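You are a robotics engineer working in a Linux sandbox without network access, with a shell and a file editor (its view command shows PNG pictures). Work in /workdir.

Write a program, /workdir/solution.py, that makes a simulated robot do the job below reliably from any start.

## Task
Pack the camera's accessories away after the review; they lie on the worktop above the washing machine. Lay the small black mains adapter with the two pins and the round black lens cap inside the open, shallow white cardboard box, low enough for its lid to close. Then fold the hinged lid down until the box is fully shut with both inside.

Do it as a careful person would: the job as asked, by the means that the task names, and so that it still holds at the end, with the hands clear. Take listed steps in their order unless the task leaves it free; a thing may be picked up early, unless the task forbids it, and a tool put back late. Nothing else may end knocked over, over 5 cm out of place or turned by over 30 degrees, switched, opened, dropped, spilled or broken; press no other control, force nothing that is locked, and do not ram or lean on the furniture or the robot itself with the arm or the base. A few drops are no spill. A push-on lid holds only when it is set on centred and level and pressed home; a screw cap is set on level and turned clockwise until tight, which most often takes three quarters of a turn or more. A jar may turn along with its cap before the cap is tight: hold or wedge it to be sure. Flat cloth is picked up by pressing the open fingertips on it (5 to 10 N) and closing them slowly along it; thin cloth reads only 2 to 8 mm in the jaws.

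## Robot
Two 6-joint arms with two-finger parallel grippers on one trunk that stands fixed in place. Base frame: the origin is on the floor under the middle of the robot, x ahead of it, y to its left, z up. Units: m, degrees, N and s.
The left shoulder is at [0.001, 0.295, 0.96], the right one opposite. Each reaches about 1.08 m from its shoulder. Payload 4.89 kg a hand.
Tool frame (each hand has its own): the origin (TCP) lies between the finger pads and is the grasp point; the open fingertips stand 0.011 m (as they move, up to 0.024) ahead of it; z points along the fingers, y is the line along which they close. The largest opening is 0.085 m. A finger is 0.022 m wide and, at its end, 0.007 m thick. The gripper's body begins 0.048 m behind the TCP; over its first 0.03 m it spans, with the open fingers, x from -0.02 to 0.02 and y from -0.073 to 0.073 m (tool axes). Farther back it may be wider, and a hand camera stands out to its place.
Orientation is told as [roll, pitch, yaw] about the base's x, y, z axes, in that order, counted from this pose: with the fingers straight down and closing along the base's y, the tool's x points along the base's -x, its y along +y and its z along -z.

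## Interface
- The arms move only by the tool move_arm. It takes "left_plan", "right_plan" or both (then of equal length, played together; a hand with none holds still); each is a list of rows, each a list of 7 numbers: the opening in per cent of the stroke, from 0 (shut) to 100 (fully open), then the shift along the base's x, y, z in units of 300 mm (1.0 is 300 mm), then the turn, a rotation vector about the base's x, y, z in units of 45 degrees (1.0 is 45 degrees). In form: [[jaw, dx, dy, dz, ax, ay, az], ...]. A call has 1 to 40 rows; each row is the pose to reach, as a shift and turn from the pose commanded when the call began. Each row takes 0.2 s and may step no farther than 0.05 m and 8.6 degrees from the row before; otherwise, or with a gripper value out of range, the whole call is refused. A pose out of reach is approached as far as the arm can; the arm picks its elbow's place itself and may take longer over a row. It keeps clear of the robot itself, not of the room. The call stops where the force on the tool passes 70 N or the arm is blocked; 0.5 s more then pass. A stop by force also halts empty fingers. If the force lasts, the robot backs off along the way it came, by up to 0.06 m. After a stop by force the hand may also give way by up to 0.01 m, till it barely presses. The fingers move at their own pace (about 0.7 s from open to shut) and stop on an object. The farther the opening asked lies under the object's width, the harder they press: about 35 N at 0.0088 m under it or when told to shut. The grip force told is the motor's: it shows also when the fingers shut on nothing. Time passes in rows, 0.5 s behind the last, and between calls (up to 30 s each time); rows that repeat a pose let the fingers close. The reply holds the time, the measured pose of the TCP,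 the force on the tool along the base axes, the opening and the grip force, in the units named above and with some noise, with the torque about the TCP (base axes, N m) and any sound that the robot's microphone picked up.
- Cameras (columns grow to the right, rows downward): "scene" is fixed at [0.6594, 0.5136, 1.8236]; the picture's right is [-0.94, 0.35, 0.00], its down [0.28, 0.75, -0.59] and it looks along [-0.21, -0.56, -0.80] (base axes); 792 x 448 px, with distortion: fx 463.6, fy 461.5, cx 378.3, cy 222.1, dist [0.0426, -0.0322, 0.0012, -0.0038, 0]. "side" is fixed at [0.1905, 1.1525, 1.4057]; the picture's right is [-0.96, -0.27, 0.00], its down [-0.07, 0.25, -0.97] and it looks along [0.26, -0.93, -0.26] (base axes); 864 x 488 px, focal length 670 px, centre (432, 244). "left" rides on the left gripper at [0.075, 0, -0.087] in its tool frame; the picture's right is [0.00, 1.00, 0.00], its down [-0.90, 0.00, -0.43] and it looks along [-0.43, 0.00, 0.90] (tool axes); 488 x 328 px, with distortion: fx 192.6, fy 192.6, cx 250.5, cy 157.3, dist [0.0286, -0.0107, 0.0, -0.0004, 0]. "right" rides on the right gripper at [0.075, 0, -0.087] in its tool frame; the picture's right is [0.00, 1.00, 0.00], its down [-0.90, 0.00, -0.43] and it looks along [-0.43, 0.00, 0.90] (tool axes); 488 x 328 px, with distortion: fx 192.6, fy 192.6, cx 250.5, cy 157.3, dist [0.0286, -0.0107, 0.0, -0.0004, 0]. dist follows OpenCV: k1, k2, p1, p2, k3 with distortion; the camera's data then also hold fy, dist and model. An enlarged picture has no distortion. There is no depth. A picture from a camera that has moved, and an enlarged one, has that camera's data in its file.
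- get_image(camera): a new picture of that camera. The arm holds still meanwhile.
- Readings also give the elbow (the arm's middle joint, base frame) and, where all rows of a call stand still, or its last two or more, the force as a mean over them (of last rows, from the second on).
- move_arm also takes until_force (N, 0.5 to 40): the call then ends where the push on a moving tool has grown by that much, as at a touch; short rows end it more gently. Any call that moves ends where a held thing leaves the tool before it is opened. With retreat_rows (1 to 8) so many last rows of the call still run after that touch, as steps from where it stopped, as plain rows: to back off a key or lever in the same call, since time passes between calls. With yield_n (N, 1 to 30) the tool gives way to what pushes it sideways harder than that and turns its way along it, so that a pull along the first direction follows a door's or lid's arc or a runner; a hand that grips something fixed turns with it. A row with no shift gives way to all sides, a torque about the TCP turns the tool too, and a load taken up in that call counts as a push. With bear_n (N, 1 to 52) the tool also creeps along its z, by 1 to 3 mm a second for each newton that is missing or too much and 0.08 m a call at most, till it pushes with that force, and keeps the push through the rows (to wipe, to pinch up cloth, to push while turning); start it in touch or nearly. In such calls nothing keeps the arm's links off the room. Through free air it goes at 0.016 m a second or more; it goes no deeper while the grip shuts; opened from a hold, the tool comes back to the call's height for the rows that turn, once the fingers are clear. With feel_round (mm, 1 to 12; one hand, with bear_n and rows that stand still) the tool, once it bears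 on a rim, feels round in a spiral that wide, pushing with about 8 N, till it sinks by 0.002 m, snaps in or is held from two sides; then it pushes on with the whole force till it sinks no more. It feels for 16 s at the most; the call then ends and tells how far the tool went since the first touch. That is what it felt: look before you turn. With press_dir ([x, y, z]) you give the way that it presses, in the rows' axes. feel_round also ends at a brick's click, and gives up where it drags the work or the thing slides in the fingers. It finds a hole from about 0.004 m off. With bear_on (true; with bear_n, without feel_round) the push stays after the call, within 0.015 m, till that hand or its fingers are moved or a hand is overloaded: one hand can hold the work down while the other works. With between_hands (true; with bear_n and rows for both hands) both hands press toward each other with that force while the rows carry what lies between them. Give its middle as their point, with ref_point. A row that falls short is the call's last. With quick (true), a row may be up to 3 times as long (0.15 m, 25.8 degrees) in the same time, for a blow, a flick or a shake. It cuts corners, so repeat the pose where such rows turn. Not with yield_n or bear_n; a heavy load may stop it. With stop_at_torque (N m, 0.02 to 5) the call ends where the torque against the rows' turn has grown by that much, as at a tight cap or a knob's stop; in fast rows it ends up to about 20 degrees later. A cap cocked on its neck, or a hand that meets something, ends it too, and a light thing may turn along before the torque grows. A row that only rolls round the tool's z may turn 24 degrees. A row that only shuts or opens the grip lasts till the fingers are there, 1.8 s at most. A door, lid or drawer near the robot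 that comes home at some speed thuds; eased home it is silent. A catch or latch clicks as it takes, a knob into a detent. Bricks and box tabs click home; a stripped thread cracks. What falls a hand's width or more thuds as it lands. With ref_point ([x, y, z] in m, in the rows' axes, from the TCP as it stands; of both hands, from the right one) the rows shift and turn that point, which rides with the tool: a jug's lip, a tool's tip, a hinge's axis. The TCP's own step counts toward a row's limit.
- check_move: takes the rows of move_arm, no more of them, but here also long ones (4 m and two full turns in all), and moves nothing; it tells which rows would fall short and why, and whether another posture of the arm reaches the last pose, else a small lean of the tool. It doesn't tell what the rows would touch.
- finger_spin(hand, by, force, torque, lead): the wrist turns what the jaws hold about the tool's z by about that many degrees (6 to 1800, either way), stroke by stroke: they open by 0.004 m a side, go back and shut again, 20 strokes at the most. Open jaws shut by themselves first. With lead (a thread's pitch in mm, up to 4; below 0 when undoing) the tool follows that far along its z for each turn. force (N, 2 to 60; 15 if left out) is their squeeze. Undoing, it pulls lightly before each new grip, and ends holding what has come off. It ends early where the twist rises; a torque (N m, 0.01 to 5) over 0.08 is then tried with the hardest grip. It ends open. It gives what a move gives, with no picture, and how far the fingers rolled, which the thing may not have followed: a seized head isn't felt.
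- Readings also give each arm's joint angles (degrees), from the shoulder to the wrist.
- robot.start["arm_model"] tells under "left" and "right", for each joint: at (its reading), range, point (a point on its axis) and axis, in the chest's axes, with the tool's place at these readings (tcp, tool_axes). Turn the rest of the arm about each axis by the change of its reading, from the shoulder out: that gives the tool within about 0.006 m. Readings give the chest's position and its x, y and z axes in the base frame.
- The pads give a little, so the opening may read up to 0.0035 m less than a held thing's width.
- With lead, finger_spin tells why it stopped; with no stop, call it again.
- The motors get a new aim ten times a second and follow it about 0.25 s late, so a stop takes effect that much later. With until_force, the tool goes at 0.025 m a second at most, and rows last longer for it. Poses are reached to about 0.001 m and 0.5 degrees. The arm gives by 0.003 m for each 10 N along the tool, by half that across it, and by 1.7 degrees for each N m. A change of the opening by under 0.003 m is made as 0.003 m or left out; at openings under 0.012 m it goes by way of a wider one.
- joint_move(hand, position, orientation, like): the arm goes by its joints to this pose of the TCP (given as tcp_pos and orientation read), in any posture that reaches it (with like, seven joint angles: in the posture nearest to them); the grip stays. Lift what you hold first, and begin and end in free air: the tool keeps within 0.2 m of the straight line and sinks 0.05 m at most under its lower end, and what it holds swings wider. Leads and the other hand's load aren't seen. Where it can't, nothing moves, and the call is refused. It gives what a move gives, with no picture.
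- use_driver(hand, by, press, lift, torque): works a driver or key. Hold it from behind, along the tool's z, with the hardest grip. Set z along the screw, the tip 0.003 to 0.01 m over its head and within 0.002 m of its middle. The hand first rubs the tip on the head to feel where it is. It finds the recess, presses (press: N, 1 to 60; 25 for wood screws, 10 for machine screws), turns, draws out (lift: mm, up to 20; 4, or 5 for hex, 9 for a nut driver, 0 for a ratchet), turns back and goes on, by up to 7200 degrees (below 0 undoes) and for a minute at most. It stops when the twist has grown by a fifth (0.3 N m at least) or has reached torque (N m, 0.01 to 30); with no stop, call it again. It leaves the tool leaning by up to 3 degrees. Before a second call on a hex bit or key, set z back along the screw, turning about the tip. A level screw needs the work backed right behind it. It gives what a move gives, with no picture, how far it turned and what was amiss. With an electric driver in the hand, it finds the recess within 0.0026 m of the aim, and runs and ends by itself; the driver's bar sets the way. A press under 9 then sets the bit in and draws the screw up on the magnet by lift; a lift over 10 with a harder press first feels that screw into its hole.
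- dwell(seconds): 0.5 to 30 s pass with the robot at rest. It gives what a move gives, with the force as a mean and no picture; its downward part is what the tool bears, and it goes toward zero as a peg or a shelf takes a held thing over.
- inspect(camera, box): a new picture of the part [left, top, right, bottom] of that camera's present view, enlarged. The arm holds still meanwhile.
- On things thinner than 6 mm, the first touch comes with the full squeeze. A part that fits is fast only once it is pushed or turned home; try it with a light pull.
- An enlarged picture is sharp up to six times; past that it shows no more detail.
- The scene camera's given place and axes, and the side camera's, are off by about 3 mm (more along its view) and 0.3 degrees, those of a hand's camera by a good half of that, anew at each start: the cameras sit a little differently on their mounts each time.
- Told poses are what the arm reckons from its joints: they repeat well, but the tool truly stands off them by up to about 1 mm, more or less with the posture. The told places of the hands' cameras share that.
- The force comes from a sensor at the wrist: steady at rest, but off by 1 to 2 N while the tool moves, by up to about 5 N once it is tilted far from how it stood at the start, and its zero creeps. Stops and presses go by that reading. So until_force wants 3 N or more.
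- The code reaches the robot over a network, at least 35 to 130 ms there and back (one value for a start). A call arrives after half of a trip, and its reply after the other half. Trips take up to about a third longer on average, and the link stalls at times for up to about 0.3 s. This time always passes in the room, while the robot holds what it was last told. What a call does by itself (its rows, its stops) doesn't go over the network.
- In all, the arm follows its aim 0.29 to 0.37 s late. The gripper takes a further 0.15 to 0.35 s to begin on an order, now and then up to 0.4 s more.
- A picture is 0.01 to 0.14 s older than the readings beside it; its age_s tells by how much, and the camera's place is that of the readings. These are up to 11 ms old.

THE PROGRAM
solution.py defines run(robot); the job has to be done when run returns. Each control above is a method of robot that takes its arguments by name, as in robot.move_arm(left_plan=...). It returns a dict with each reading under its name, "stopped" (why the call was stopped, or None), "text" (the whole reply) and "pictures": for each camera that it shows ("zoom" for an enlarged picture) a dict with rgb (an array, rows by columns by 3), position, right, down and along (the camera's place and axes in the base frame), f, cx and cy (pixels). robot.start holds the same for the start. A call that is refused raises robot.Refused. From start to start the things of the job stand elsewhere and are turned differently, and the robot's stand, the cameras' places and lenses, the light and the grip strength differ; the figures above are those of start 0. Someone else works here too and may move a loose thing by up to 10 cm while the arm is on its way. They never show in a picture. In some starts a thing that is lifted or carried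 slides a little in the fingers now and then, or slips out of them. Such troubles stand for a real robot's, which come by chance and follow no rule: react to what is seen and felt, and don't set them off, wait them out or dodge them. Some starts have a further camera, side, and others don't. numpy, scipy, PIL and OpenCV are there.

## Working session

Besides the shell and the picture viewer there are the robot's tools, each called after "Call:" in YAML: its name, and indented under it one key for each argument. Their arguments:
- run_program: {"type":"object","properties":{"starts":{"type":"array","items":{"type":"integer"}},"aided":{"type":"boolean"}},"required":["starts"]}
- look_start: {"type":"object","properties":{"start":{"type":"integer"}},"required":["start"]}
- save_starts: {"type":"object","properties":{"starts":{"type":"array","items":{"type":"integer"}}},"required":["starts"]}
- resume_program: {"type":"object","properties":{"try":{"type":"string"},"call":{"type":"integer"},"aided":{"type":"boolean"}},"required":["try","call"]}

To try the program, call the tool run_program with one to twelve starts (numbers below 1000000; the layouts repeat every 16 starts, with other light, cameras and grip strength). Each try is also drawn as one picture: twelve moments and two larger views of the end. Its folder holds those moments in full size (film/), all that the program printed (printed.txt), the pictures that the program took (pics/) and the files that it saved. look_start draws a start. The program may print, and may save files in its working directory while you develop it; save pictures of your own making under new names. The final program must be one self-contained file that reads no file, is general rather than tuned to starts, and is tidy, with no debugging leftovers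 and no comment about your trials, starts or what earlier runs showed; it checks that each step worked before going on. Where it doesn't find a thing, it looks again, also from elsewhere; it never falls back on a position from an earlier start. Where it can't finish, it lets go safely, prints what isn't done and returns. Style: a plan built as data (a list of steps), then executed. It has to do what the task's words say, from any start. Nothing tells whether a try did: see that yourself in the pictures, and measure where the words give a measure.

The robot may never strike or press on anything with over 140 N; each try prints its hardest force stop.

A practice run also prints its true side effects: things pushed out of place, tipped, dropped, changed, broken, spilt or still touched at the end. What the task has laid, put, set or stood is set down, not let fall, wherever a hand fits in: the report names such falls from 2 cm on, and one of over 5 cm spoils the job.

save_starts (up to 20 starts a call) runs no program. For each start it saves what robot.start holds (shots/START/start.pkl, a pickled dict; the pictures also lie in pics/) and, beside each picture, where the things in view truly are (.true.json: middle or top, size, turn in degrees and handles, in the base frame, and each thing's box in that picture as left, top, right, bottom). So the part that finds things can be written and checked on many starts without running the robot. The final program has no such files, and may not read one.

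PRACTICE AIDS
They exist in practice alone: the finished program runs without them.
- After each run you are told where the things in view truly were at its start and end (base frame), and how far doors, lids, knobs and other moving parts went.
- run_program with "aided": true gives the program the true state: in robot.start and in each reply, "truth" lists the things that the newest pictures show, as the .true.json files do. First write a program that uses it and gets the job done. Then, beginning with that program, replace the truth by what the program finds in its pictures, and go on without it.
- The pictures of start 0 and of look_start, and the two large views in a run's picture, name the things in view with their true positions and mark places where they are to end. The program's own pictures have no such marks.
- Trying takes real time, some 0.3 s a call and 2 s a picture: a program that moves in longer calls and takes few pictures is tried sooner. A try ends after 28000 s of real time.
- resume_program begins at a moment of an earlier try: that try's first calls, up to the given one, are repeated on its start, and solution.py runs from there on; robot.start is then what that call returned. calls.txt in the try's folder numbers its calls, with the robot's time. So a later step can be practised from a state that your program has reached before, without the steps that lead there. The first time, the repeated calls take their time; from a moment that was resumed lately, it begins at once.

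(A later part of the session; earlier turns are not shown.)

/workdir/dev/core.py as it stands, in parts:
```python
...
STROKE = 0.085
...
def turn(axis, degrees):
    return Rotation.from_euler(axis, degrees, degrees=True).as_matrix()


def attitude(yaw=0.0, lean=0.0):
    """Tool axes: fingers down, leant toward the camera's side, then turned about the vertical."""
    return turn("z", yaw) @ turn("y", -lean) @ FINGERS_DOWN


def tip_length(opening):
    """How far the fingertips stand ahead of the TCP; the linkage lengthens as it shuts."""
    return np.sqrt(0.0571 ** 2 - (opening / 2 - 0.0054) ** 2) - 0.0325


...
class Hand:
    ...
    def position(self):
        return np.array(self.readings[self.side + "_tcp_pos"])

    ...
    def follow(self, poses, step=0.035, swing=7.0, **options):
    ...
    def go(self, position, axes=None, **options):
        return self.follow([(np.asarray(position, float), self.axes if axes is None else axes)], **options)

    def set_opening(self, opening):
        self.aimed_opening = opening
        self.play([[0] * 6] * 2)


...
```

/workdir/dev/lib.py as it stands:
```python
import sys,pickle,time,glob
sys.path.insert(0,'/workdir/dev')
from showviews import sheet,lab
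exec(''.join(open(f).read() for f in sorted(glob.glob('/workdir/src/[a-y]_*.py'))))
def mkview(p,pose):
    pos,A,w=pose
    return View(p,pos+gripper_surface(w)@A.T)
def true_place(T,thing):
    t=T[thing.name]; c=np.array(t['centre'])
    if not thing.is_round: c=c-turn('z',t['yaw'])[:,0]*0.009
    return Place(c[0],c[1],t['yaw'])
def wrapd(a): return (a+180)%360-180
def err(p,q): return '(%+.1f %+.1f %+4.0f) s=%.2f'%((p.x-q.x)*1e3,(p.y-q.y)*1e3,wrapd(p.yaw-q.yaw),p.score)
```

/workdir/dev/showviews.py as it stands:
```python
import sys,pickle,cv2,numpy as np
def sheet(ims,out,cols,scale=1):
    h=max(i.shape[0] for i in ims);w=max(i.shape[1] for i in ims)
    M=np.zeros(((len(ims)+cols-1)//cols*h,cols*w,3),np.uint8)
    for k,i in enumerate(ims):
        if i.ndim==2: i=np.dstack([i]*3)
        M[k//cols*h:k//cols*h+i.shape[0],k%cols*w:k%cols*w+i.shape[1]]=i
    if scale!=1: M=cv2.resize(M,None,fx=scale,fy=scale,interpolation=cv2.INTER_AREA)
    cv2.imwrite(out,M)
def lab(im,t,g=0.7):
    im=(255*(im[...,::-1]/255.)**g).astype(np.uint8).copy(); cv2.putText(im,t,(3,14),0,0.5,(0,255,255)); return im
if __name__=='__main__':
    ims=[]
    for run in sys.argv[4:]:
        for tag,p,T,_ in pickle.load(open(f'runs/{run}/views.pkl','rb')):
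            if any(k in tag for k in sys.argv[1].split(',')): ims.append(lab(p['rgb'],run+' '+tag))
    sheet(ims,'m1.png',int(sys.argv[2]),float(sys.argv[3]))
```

View /workdir/m1.png

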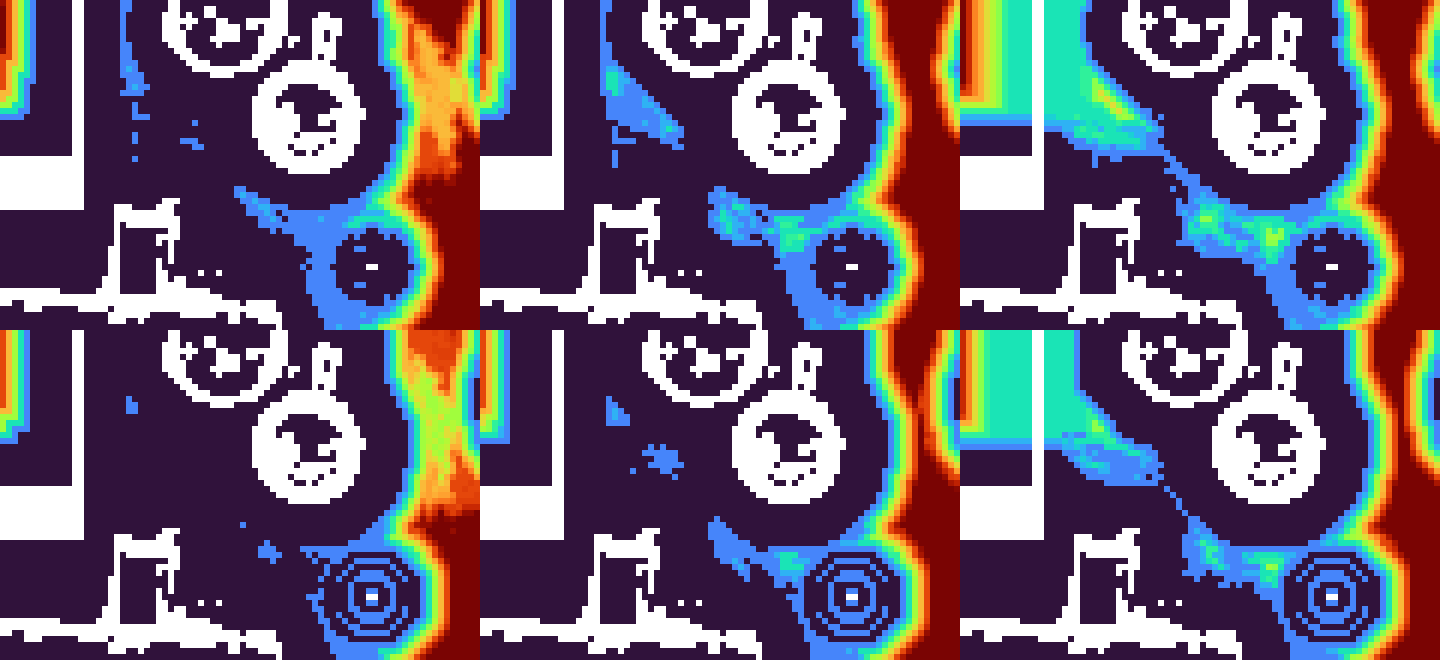

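```bash
cd /workdir
ls runs; ls runs/009_start0 runs/011_start5; for r in runs/00[6-9]* runs/01[01]*; do echo "== $r"; cat $r/printed.txt | cut -c1-170; done
```

```text
002_start0
003_start0
004_start0
005_start0
006_start0
006_start5
007_start0
008_start0
008_start3
009_start0
010_start6
011_start1
011_start2
011_start21
011_start4
011_start7
011_start8
011_start9
012_start10
012_start13
012_start14
012_start3
012_start5
012_start8
runs/009_start0:
calls.txt
film
film.png
log.txt
pics
printed.txt
solution.py
views.pkl
== runs/006_start0
mains adapter clear 0.019 yaw 84 lean -20
  held 0.036
  over [ 0.002  0.001 -0.017] 0 0.036
lens cap clear 0.028 yaw 10 lean 0
  held 0.0584
  LOST stopped in row 16 (left hand): the held thing left the tool; the commanded pose is now the measured one [ 0.5964 -0.1599  1.0751] 0.0045
  now {'name': 'lens cap', 'centre': [0.61, -0.167, 0.909], 'size': [0.059, 0.059, 0.009], 'yaw': 97.0, 'tilt': 180, 'foot_top_z': [0.904, 0.913]}
lens cap clear 0.011 yaw 50 lean 0
  held 0.0584
  over [-0.001  0.001 -0.017] 180 0.0584
== runs/006_start5
mains adapter clear 0.001 yaw -8 lean 0
  moved late stopped in row 6 (left hand): the force on the tool changed by as much as was asked; the commanded pose now lies on the row's line, as far along as the tool 
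mains adapter clear 0.001 yaw -8 lean 0
  moved late stopped in row 6 (left hand): the force on the tool changed by as much as was asked; the commanded pose now lies on the row's line, as far along as the tool 
mains adapter clear 0.001 yaw -8 lean 0
  moved late stopped in row 6 (left hand): the force on the tool changed by as much as was asked; the commanded pose now lies on the row's line, as far along as the tool 
mains adapter clear 0.001 yaw -8 lean 0
  moved late stopped in row 6 (left hand): the force on the tool changed by as much as was asked; the commanded pose now lies on the row's line, as far along as the tool 
lens cap clear 0.028 yaw 10 lean 0
  held 0.0583
  LOST stopped in row 10 (left hand): the held thing left the tool; the commanded pose is now the measured one [ 0.6405 -0.0443  1.0751] 0.0023
  now {'name': 'lens cap', 'centre': [0.651, -0.067, 0.904], 'size': [0.059, 0.059, 0.009], 'yaw': 88.0, 'tilt': 180, 'foot_top_z': [0.9, 0.909]}
lens cap clear 0.001 yaw 0 lean 0
  moved late stopped in row 8 (left hand): the force on the tool changed by as much as was asked; the commanded pose now lies on the row's line, as far along as the tool 
lens cap clear 0.001 yaw 0 lean 0
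  moved late stopped in row 8 (left hand): the force on the tool changed by as much as was asked; the commanded pose now lies on the row's line, as far along as the tool 
lens cap clear 0.001 yaw 0 lean 0
  moved late stopped in row 8 (left hand): the force on the tool changed by as much as was asked; the commanded pose now lies on the row's line, as far along as the tool 
== runs/007_start0
lift 0.0 touch 0.917 z 0.9204 F [-0.3, -0.3, 1.8] 0.0584 34.2
    [ 0.0003  0.0007 -0.0155] 1 0.0584 13.2
stopped in row 4 (left hand): the held thing left the tool; the commanded pose is now the measured one
    [ 0.0125 -0.0019 -0.0306] 0 0.004 15.0
lift -0.001 touch 0.9171 z 0.9202 F [0.3, -0.4, 2.3] 0.0584 34.4
    [-0.0007  0.0003 -0.0162] 0 0.0584 27.7
    [-0.0005  0.0012 -0.0162] 0 0.0584 32.2
    [-0.0011  0.0007 -0.0153] 0 0.0584 36.5
    [-0.0003  0.0003 -0.0158] 0 0.0584 40.9
lift 0.0015 touch 0.917 z 0.9212 F [0.3, -0.1, -0.7] 0.0584 35.4
    [-0.0005  0.0008 -0.0171] 0 0.0584 58.4
stopped in row 10 (left hand): the held thing left the tool; the commanded pose is now the measured one
    [-0.0096  0.0001 -0.0313] 0 0.0 61.5
== runs/008_start0
lift -0.0030 jaw 0.000 z 0.9205 Fz 7.6 w 0.0584 g 34 tilt 0: 0.0584 0.0584 0.0584 0.0584 |  0.0000 LOST after 14.6
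lift 0.0015 jaw 0.000 z 0.9211 Fz 0.0 w 0.0584 g 34 tilt 0: 0.0584 0.0584 0.0584 0.0584 |  0.0584 0.0584 0.0000 LOST after 20.1
lift 0.0040 jaw 0.000 z 0.9241 Fz -0.5 w 0.0579 g 35 tilt 0: 0.0579 0.0579 0.0579 0.0579 |  0.0579 0.0072 LOST after 17.3
lift 0.0015 jaw 0.056 z 0.9213 Fz 0.0 w 0.0579 g 20 tilt 0: 0.0579 0.0579 0.0579 0.0579 |  0.0579 0.0579 0.0579 kept
lift -0.0030 jaw 0.056 z 0.9204 Fz 5.5 w 0.0579 g 20 tilt 0: 0.0579 0.0579 0.0579 0.0579 |  0.0579 0.0579 0.0579 kept
lift 0.0000 jaw 0.000 z 0.9206 Fz 2.4 w 0.0579 g 34 tilt 0: 0.0579 0.0579 0.0579 0.0579 |  0.0579 0.0461 LOST after 16.9
lift 0.0000 jaw 0.056 z 0.9206 Fz 0.3 w 0.0579 g 20 tilt 0: 0.0579 0.0579 0.0579 0.0579 |  0.0579 0.0579 0.0579 kept
lift -0.0030 jaw 0.000 z 0.9204 Fz 6.7 w 0.0584 g 34 tilt 0: 0.0579 0.0579 0.0579 0.0579 |  0.0579 0.0579 0.0579 kept
lift -0.0060 jaw 0.000 z 0.9203 Fz 12.6 w 0.0579 g 34 tilt 0: 0.0579 0.0579 0.0579 0.0579 |  0.0579 0.0579 0.0579 kept
== runs/008_start3
lift -0.0030 jaw 0.000 z 0.9197 Fz 5.9 w 0.0584 g 34 tilt 0: 0.0584 0.0584 0.0584 0.0584 |  0.0584 0.0584 0.0584 kept
lift 0.0015 jaw 0.000 z 0.9215 Fz 3.3 w 0.0580 g 38 tilt 0: 0.0580 0.0580 0.0580 0.0580 |  0.0580 0.0580 0.0580 kept
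lift 0.0040 jaw 0.000 z 0.9237 Fz 2.5 w 0.0580 g 38 tilt 0: 0.0580 0.0580 0.0580 0.0580 |  0.0580 0.0580 0.0580 kept
lift 0.0015 jaw 0.056 z 0.9213 Fz 0.0 w 0.0580 g 18 tilt 0: 0.0580 0.0580 0.0580 0.0580 |  0.0580 0.0580 0.0580 kept
lift -0.0030 jaw 0.056 z 0.9196 Fz 5.8 w 0.0584 g 17 tilt 0: 0.0580 0.0580 0.0580 0.0580 |  0.0580 0.0528 LOST after 16.7
lift 0.0000 jaw 0.000 z 0.9200 Fz 0.1 w 0.0584 g 37 tilt 0: 0.0584 0.0584 0.0584 0.0584 |  0.0000 LOST after 13.8
lift 0.0000 jaw 0.056 z 0.9196 Fz 2.0 w 0.0580 g 17 tilt 0: 0.0580 0.0580 0.0580 0.0580 |  0.0580 0.0580 0.0580 kept
lift -0.0030 jaw 0.000 z 0.9200 Fz 5.9 w 0.0584 g 38 tilt 0: 0.0584 0.0584 0.0584 0.0584 |  0.0584 0.0584 0.0584 kept
lift -0.0060 jaw 0.000 z 0.9200 Fz 11.1 w 0.0584 g 37 tilt 0: 0.0584 0.0584 0.0584 0.0584 |  0.0580 0.0580 0.0580 kept
== runs/009_start0
mains adapter step 0.031: [  2   1 -16]/0 [  1   1 -16]/0 [  1   1 -16]/0 [  1   1 -16]/0 [  2   1 -16]/0 [  1   0 -16]/0 [  1   1 -16]/0 [  1   1 -16]/0 [  2   1 -16]/0 
lens cap step 0.031: [  0   1 -16]/0 [  0   1 -16]/1 [  0   1 -16]/0 [  0   1 -16]/0 [  0   2 -17]/0 [  0   1 -16]/0 [  0   1 -16]/0 [  0   1 -20]/1 kept
lens cap step 0.008: [ -1   1 -16]/1 [  0   0 -16]/0 [ -1   1 -16]/1 [ -1   1 -16]/1 [  0   1 -16]/0 [ -1   1 -16]/1 [ -1   1 -16]/1 [ -1   1 -16]/0 kept
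lens cap step 0.031: [ -1   1 -16]/0 [ -1   1 -16]/0 [ -1   1 -15]/0 [ -1   1 -15]/0 [ -1   1 -21]/0 [ -1   1 -20]/0 [  0   0 -21]/0 [  0   1 -20]/0 kept
lens cap step 0.008: [  0   1 -16]/0 [  0   1 -16]/0 [  1   1 -16]/1 LOST
== runs/010_start6
== runs/011_start1
mains adapter clear 0.019 yaw -38 lean -40
  held 0.036
  up [-0.002  0.002 -0.017] 0
Traceback (most recent call last):
  File "solution.py", line 234, in run
    pack(robot,left,name,off,slot)
    ~~~~^^^^^^^^^^^^^^^^^^^^^^^^^^
  File "solution.py", line 206, in pack
    if not st: st=left.follow([((left.position+tgt)/2,attitude((yaw+yaw2)/2,lean)),(tgt,A2)],step=0.025)
                  ~~~~~~~~~~~^^^^^^^^^^^^^^^^^^^^^^^^^^^^^^^^^^^^^^^^^^^^^^^^^^^^^^^^^^^^^^^^^^^^^^^^^^^
  File "solution.py", line 101, in follow
    stopped = self.play(rows, **options)
  File "solution.py", line 83, in play
    reply = self.robot.move_arm(**{self.side + "_plan": plan}, **options)
Refused: row 1 steps farther than a row can; nothing moved
== runs/011_start2
mains adapter clear 0.018 yaw -67 lean -20
  held 0.0359
  up [ 0.001 -0.002 -0.017] 0
  over [ 0.001  0.001 -0.02 ] 1 0.0359
  set 0.0083 True
lens cap clear 0.028 yaw 10 lean 0
  held 0.0584
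  up [ 0.     0.    -0.016] 1
  over [ 0.    -0.001 -0.016] 0 0.0584
  set 0.0043 True
== runs/011_start21
mains adapter clear 0.016 yaw 0 lean 40
  held 0.0359
  up [ 0.003 -0.    -0.015] 0
  over [ 0.003  0.    -0.016] 1 0.0359
  set 0.0037 True
lens cap clear 0.028 yaw 10 lean 0
  held 0.0585
  up [ 0.    -0.001 -0.016] 0
  over [-0.    -0.001 -0.016] 0 0.0585
  set 0.0040 True
== runs/011_start4
mains adapter clear 0.018 yaw 88 lean 10
  held 0.036
  up [ 0.001  0.012 -0.016] 0
  over [ 0.007 -0.01  -0.016] 0 0.036
  set 0.0043 True
lens cap clear 0.028 yaw 10 lean 0
  held 0.0583
  up [-0.     0.    -0.016] 0
  over [-0.001  0.    -0.016] 0 0.0583
  set 0.0042 True
== runs/011_start7
mains adapter clear 0.027 yaw -103 lean 0
  held 0.0361
  up [-0.245  0.046 -1.03 ] 8
  LOST [0.5707 0.1262 1.0748] 0.0
  now [0.4, 0.034, 0.031] 90
lens cap clear 0.028 yaw 10 lean 0
  held 0.0583
  up [-0.001 -0.001 -0.015] 1
  LOST [ 0.6419 -0.1597  1.0743] 0.0
  now [0.654, -0.13, 0.927] 40
== runs/011_start8
mains adapter clear 0.016 yaw -64 lean -20
  held 0.0364
  up [-0.006  0.002 -0.108] 0
  LOST [0.5343 0.2507 1.0203] 0.0
  now [0.528, 0.253, 0.912] 0
lens cap clear 0.028 yaw 10 lean 0
  held 0.0584
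  up [ 0.001  0.    -0.016] 0
  LOST [ 0.5902 -0.0651  1.0746] 0.0052
  now [0.595, -0.062, 0.909] 0
== runs/011_start9
mains adapter clear 0.016 yaw -90 lean 0
  held 0.036
  up [-0.    -0.009 -0.014] 0
  over [ 0.009 -0.    -0.014] 0 0.036
  set 0.0042 True
lens cap clear 0.028 yaw 10 lean 0
  held 0.0584
  up [-0.001  0.    -0.016] 0
  over [-0.     0.    -0.016] 0 0.0584
  set 0.0040 Truels: cannot access 'runs/011_start5': No such file or directory
```

```bash
cd /workdir && tail -3 runs/006_start0/calls.txt | cut -c1-200; tail -2 runs/007_start0/calls.txt | cut -c1-200; printf 'def run(robot):\n    robot.dwell(seconds=0.5)\n' > solution.py
```

```text
84 154.9 s move_arm
85 158.6 s move_arm
86 158.7 s inspect
46 65.5 s move_arm
47 66.6 s move_arm
```

Call:
resume_program:
  try: "006_start0"
  call: 86

```text
start 0: the program ran to its end; ended at 160 s after 1 calls; force stops 0; side effects: camera/cap was dropped, not set down; lens cap was let fall 15 cm into its place; picture: runs/013_start0/film.png
truly, at the start (base frame, m): mains adapter middle [0.518, 0.28, 0.912], turned 84.0 degrees; camera box inside top [0.6, -0.21, 0.903], turned -90.0 degrees; lens cap middle [0.72, 0.16, 0.905], turned -90.0 degrees; camera box lid middle [0.7, -0.21, 1.026], turned to 98.0 degrees (shut 0.0, open 150.0); right heat dial middle [0.801, -0.262, 1.192], turned to 0.0 degrees (shut 0.0, open 300.0); latte mug middle [0.571, -0.007, 0.964], turned 166.0 degrees; fryer timer dial middle [0.806, -0.154, 1.192], turned to 0.0 degrees (shut 0.0, open 300.0)
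truly, at the end (base frame, m): mains adapter middle [0.586, -0.242, 0.916], turned -5.0 degrees; camera box inside top [0.6, -0.21, 0.903], turned -90.0 degrees; lens cap middle [0.589, -0.173, 0.909], turned 47.0 degrees; camera box lid middle [0.6, -0.21, 0.939], turned to -0.0 degrees (shut 0.0, open 150.0); right heat dial middle [0.801, -0.262, 1.192], turned to 0.0 degrees (shut 0.0, open 300.0); fryer timer dial middle [0.806, -0.154, 1.192], turned to 0.0 degrees (shut 0.0, open 300.0); left heat dial middle [0.812, -0.046, 1.192], turned to 0.0 degrees (shut 0.0, open 300.0); camera box middle [0.6, -0.21, 0.918], turned -90.0 degrees; guide leaflet middle [0.6, -0.16, 0.904], its own corners [[0.549, -0.127, 0.904], [0.552, -0.197, 0.904], [0.652, -0.193, 0.904], [0.648, -0.123, 0.904]], 100% lying open; right fryer drawer middle [0.818, -0.271, 0.996], slid to 0.0 (shut 0.0, open 0.2); latte mug middle [0.571, -0.007, 0.964], turned 166.0 degrees; left fryer drawer middle [0.828, -0.091, 0.992], slid to 0.0 (shut 0.0, open 0.2); crumpled wrapper middle [0.942, -0.278, 1.251], its own corners [[0.882, -0.199, 1.237], [0.868, -0.34, 1.239], [0.997, -0.364, 1.236], [1.013, -0.216, 1.234]], 77% lying open; air fryer middle [0.923, -0.16, 1.069], turned -93.0 degrees; crumpled baking paper middle [0.951, -0.119, 1.248], its own corners [[0.886, -0.072, 1.24], [0.906, -0.188, 1.243], [1.017, -0.164, 1.235], [1.0, -0.056, 1.24]], 83% lying open; tumbler middle [0.62, 0.225, 0.946], turned -90.0 degrees
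truly, parts that move: camera box lid turns from 0 (shut) to 150 (open) degrees: 98 at the start, -0 to 98 on the way, -0 at the end; right heat dial turns from 0 (shut) to 300 (open) degrees: 0 at the start, 0 to 0 on the way, 0 at the end; fryer timer dial turns from 0 (shut) to 300 (open) degrees: 0 at the start, 0 to 0 on the way, 0 at the end; left heat dial turns from 0 (shut) to 300 (open) degrees: 0 at the start, 0 to 0 on the way, 0 at the end; right fryer drawer slides from 0 (shut) to 200 (open) mm: 0 at the start, 0 to 0 on the way, 0 at the end; left fryer drawer slides from 0 (shut) to 200 (open) mm: 0 at the start, 0 to 0 on the way, 0 at the end; tap spout turns from 0 (shut) to 60 (open) degrees: 0 at the start, 0 to 0 on the way, 0 at the end; soap drawer slides from 0 (shut) to 190 (open) mm: 0 at the start, 0 to 0 on the way, 0 at the end
```

```bash
cd /workdir && grep -n "left the tool" runs/011_start8/log.txt | cut -c1-150; grep -n -B3 -A2 get_image runs/011_start8/calls.txt | head -24 | cut -c1-100; sed -n '/^def run/,$p' runs/008_start0/solution.py | cut -c1-220; sed -n '/^def run/,$p' runs/009_start0/solution.py | cut -c1-220
```

```text
16:left t 36.8 [0.5343, 0.2507, 1.0203] [0.3, 20.0, -64.0] F [-0.2, -1.0, 2.2] w 0.0 20.4 stopped in row 6 (left hand): the held thing left the tool; 
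26:left t 64.1 [0.5902, -0.0651, 1.0746] [0.2, 0.0, -0.2] F [-0.1, -0.5, 0.8] w 0.0052 0.0 stopped in row 14 (left hand): the held thing left the tool
25-25 36.8 s move_arm
26-26 36.9 s inspect
27-27 38.8 s move_arm
28:28 38.9 s get_image
29:29 39.0 s get_image
30:30 39.0 s get_image
31-31 40.5 s move_arm
32-32 43.9 s move_arm
--
40-40 60.5 s inspect
41-41 64.1 s move_arm
42-42 66.3 s move_arm
43:43 66.4 s get_image
44:44 66.5 s get_image
45:45 66.5 s get_image
46-46 67.7 s move_arm
47-47 71.0 s move_arm
def run(robot):
    note(robot.start)
    rd=dict(robot.start); left=Hand(robot,'left',rd); right=Hand(robot,'right',rd)
    A=attitude(10)
    right.aimed_opening=STROKE
    right.go([0.4,-0.35,1.3])
    left.aimed_opening=0.07
    c=np.array(TRUTH['lens cap']['centre']); home=c+[0.01,-0.005,0]
    left.go([c[0],c[1],1.15],A)
    for lift,jaw in ((-0.003,0),(0.0015,0),(0.004,0),(0.0015,0.056),(-0.003,0.056),(0.0,0),(0.0,0.056),(-0.003,0),(-0.006,0)):
        note(robot.get_image(camera='left')); c=np.array(TRUTH['lens cap']['centre'])
        left.aimed_opening=0.07
        left.go([c[0],c[1],0.926],A)
        left.go([c[0],c[1],0.905],A,until_force=4,step=0.0012)
        zt=left.position[2]
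        left.go([c[0],c[1],zt+tip_length(0.0584)-tip_length(0.07)+lift],A)
        left.set_opening(jaw)
        s='lift %.4f jaw %.3f z %.4f Fz %.1f w %.4f g %.0f tilt %d:'%(lift,jaw,left.position[2],rd['left_contact_force'][2],left.opening,rd['left_grasp_force'],TRUTH['lens cap']['tilt'])
        z0=left.position[2]; t0=rd['t']
        st=left.go([home[0],home[1],z0+0.012],A)
        for k in range(4):
            if st: break
            st=left.play([[0]*6]*10); s+=' %.4f'%left.opening
        s+=' | '
        if not st: zoom(robot,left,left.position+block((-.04,.04),(-.05,.05),(-0.015,-0.015),1),'held %s'%(lift))
        for k in range(3):
            if st: break
            st=left.follow([(np.array([home[0]+d,home[1],z0+0.012]),A) for d in(0.03,0.03,0,0,0.03,0.03,0,0,0.03,0.03,0,0)],step=0.031); s+=' %.4f'%left.opening
        print(s,'LOST after %.1f'%(rd['t']-t0) if st else 'kept')
        if not st: left.go([*left.position[:2],z0-0.004],A,until_force=4,step=0.002)
        left.set_opening(0.07)
        left.go([*left.position[:2],0.96],A)
def run(robot):
    note(robot.start)
    rd=dict(robot.start); left=Hand(robot,'left',rd); right=Hand(robot,'right',rd)
    right.aimed_opening=STROKE
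    right.go([0.4,-0.35,1.3])
    for name,w in(('mains adapter',0.036),('lens cap',0.0584)):
        t=TRUTH[name]; c=np.array(t['centre'])
        if w<0.05:
            c=c-turn('z',t['yaw'])[:,0]*0.009; A=attitude(t['yaw'],-20); home=np.array([0.76,0.16,0])+[0,0.1,0]
        else: A=attitude(10); home=c+[0.01,-0.005,0]
        left.aimed_opening=w+0.014
        left.go([*left.position[:2],1.15]); left.go([c[0],c[1],1.15],A)
        for trial in range(1 if w<0.05 else 4):
            if trial:
                note(robot.get_image(camera='left')); c=np.array(TRUTH[name]['centre'])
            p=np.array([c[0],c[1],0.905])-A[:,2]*0.02
            left.go(p+[0,0,0.005],A)
            left.go(p-[0,0,0.015],A,until_force=4,step=0.0012)
            left.go(left.position+[0,0,0.004],A)
            left.set_opening(0)
            z0=left.position[2]
            if w<0.05:
                left.go([*left.position[:2],1.07],A); A=attitude(0,-20); left.go([*home[:2],1.07],A)
            st=left.go([home[0],home[1],z0+0.012],A)
            step=0.031 if trial%2==0 else 0.008
            s='%s step %.3f:'%(name,step)
            for k in range(14 if w<0.05 else 8):
                if st: break
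                zoom(robot,left,left.position+block((-.04,.04),(-.05,.05),(-0.015,-0.015),1),'held %s %d %d'%(name,trial,k))
                s+=' %s/%d'%(np.round(1000*(np.array(TRUTH[name]['centre'])-left.position)).astype(int),TRUTH[name]['tilt'])
                st=left.follow([(np.array([home[0]+d,home[1],z0+0.012]),A) for d in(0.03,0.03,0,0,0.03,0.03,0,0)],step=step)
            print(s,'LOST' if st else 'kept')
            if not st: left.go([*left.position[:2],z0-0.004],A,until_force=4,step=0.002)
            left.set_opening(w+0.014)
            left.go([*left.position[:2],0.96],A)
```

Call:
resume_program:
  try: "011_start8"
  call: 30

```text
start 8: the program ran to its end; ended at 40 s after 1 calls; force stops 0; side effects: mains adapter was let fall 4 cm into its place; picture: runs/014_start8/film.png
truly, at the start (base frame, m): mains adapter middle [0.536, 0.249, 0.912], turned -56.0 degrees; camera box inside top [0.6, -0.11, 0.903], turned -90.0 degrees; lens cap middle [0.72, 0.26, 0.905], turned -90.0 degrees; camera box lid middle [0.7, -0.111, 1.026], turned to 98.0 degrees (shut 0.0, open 150.0); camera box middle [0.6, -0.11, 0.918], turned -90.0 degrees; right heat dial middle [0.8, -0.162, 1.192], turned to 0.0 degrees (shut 0.0, open 300.0); guide leaflet middle [0.6, -0.055, 0.904], its own corners [[0.548, -0.023, 0.904], [0.552, -0.093, 0.904], [0.652, -0.087, 0.904], [0.648, -0.018, 0.904]], 100% lying open; fryer timer dial middle [0.806, -0.054, 1.192], turned to 0.0 degrees (shut 0.0, open 300.0); latte mug middle [0.571, 0.093, 0.964], turned 166.0 degrees; left heat dial middle [0.812, 0.054, 1.192], turned to 0.0 degrees (shut 0.0, open 300.0); right fryer drawer middle [0.818, -0.171, 0.996], slid to 0.0 (shut 0.0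, open 0.2); tea mug middle [0.641, 0.148, 0.954], turned 167.0 degrees
truly, at the end (base frame, m): mains adapter middle [0.528, 0.253, 0.912], turned -61.0 degrees; camera box inside top [0.6, -0.11, 0.903], turned -90.0 degrees; lens cap middle [0.72, 0.26, 0.905], turned -90.0 degrees; camera box lid middle [0.7, -0.111, 1.026], turned to 98.0 degrees (shut 0.0, open 150.0); tumbler middle [0.62, 0.325, 0.946], turned -90.0 degrees; tea mug middle [0.641, 0.148, 0.954], turned 167.0 degrees; latte mug middle [0.571, 0.093, 0.964], turned 166.0 degrees; soap drawer middle [0.543, 0.254, 0.791], slid to 0.0 (shut 0.0, open 0.19); hot button middle [0.478, 0.078, 0.754], slid to -0.0 (shut 0.0, open 0.002); guide leaflet middle [0.6, -0.055, 0.904], its own corners [[0.548, -0.023, 0.904], [0.552, -0.093, 0.904], [0.652, -0.087, 0.904], [0.648, -0.018, 0.904]], 100% lying open; rinse button middle [0.477, 0.004, 0.754], slid to -0.0 (shut 0.0, open 0.002); right heat dial middle [0.8, -0.162, 1.192], turned to 0.0 degrees (shut 0.0, open 300.0); drink bottle middle [0.9, 0.178, 1.018], turned -70.0 degrees; left heat dial middle [0.812, 0.054, 1.192], turned to 0.0 degrees (shut 0.0, open 300.0); left fryer drawer middle [0.828, 0.009, 0.992], slid to 0.0 (shut 0.0, open 0.2); camera box middle [0.6, -0.11, 0.918], turned -90.0 degrees
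truly, parts that move: camera box lid turns from 0 (shut) to 150 (open) degrees: 98 at the start, 98 to 98 on the way, 98 at the end; right heat dial turns from 0 (shut) to 300 (open) degrees: 0 at the start, 0 to 0 on the way, 0 at the end; fryer timer dial turns from 0 (shut) to 300 (open) degrees: 0 at the start, 0 to 0 on the way, 0 at the end; left heat dial turns from 0 (shut) to 300 (open) degrees: 0 at the start, 0 to 0 on the way, 0 at the end; right fryer drawer slides from 0 (shut) to 200 (open) mm: 0 at the start, 0 to 0 on the way, 0 at the end; left fryer drawer slides from 0 (shut) to 200 (open) mm: 0 at the start, 0 to 0 on the way, 0 at the end; soap drawer slides from 0 (shut) to 190 (open) mm: 0 at the start, 0 to 0 on the way, 0 at the end; tap spout turns from 0 (shut) to 60 (open) degrees: 0 at the start, 0 to 0 on the way, 0 at the end
```

```bash
cd /workdir
cat > dev/deep.py <<'E'
def LOG(*a):
    with open('log.txt','a') as f: print(*a,file=f)
TRUTH={}
def run(robot):
    rd=dict(robot.start); left=Hand(robot,'left',rd); right=Hand(robot,'right',rd)
    def note(r):
        for t in r.get('truth',[]): TRUTH[t['name']]=t
    def see(): note(robot.get_image(camera='left'))
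    note(robot.start)
    off=np.r_[np.array(TRUTH['camera box inside']['top'][:2])-[.6,-.21],0]
    right.aimed_opening=left.aimed_opening=STROKE
    right.go([0.4,-0.35,1.3])
    home=np.array([0.785,0.235,0])+off; Z=1.075
    def centre(n):
        t=TRUTH[n]; c=np.array(t['centre'])
        return c-turn('z',t['yaw'])[:,0]*0.009 if n[0]=='m' else c
    def rel(n): return np.array(TRUTH[n]['centre'])[2]-left.position[2]
    def grab(n,w,tipz=None):
        see(); c=centre(n); yaw=0
        if n[0]=='m': yaw=(TRUTH[n]['yaw']+90)%180-90
        if TRUTH[n]['tilt'] not in(0,1,2,179,180) or not(0.685<c[0]-off[0]<.84 and .11<c[1]-off[1]<.3): print(' out',c-off,TRUTH[n]['tilt']); return False
        A=attitude(yaw); left.aimed_opening=w+.012
        left.go([*left.position[:2],max(Z,left.position[2])]); left.go([c[0],c[1],Z],A); see()
        if np.linalg.norm(centre(n)-c)>.004: print(' MOVED',centre(n)-c); return grab(n,w,tipz)
        if tipz is None:
            left.go([c[0],c[1],.907+tip_length(w)],A,until_force=8,step=.02); left.go([c[0],c[1],.905],A,until_force=4,step=.0012)
            left.go(left.position+[0,0,tip_length(w)-tip_length(w+.012)+.0015],A)
        else: left.go([c[0],c[1],tipz+tip_length(w)],A,step=.02)
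        left.set_opening(0); return left.opening>w-.005
    def put(w,bottom,n,xy):
        z=left.position[2]+rel(n)-TRUTH[n]['size'][2]/2; dz=bottom-z; p=np.array([xy[0],xy[1],left.position[2]+dz])
        st=left.go(p+[0,0,.006],attitude(),step=.025) or left.go(p-[0,0,.006],attitude(),until_force=4,step=.0012)
        left.set_opening(w+.012); left.go([*left.position[:2],Z])
        return st
    def trial(n,w,bottom):
        see(); r0=rel(n); s=''
        st=left.go([*left.position[:2],Z],step=.025); see()
        if st: return 'LIFT-LOST',False
        s+='%.0f'%((r0-rel(n))*1e3)
        st=left.follow([(np.array([x,y,Z])+off,attitude()) for x,y in((.8,.15),(.72,.14),(.72,.28),(.8,.28),home[:2]-off[:2])],step=.025); see()
        if st: return s+'/CARRY-LOST',False
        s+='/%.0f'%((r0-rel(n))*1e3)
        st=put(w,bottom,n,home)
        return s+('/DOWN-LOST' if st and 'left the' in st else ''),True
    out=[]
    for k in range(3):
        if not grab('mains adapter',.036): break
        out.append(trial('mains adapter',.036,.9)[0])
    print('adapter',*out); out=[]
    for k in range(7):
        see()
        if TRUTH['lens cap']['centre'][2]<.92:
            if not grab('lens cap',.0585): break
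            see(); a=centre('mains adapter')
            st=left.go(left.position+[0,0,.034],step=.02) or left.go([a[0],a[1],left.position[2]],step=.02); see()
            if st: out.append('low-lost'); left.set_opening(.08); continue
            put(.0585,.924,'lens cap',a)
        if not grab('lens cap',.0585,.906): break
        out.append(trial('lens cap',.0585,.924)[0])
    print('cap',*out)
    left.set_opening(.08); left.go([*left.position[:2],Z])
E
cat dev/core.py dev/deep.py > solution.py
```

```text
(no output)
```

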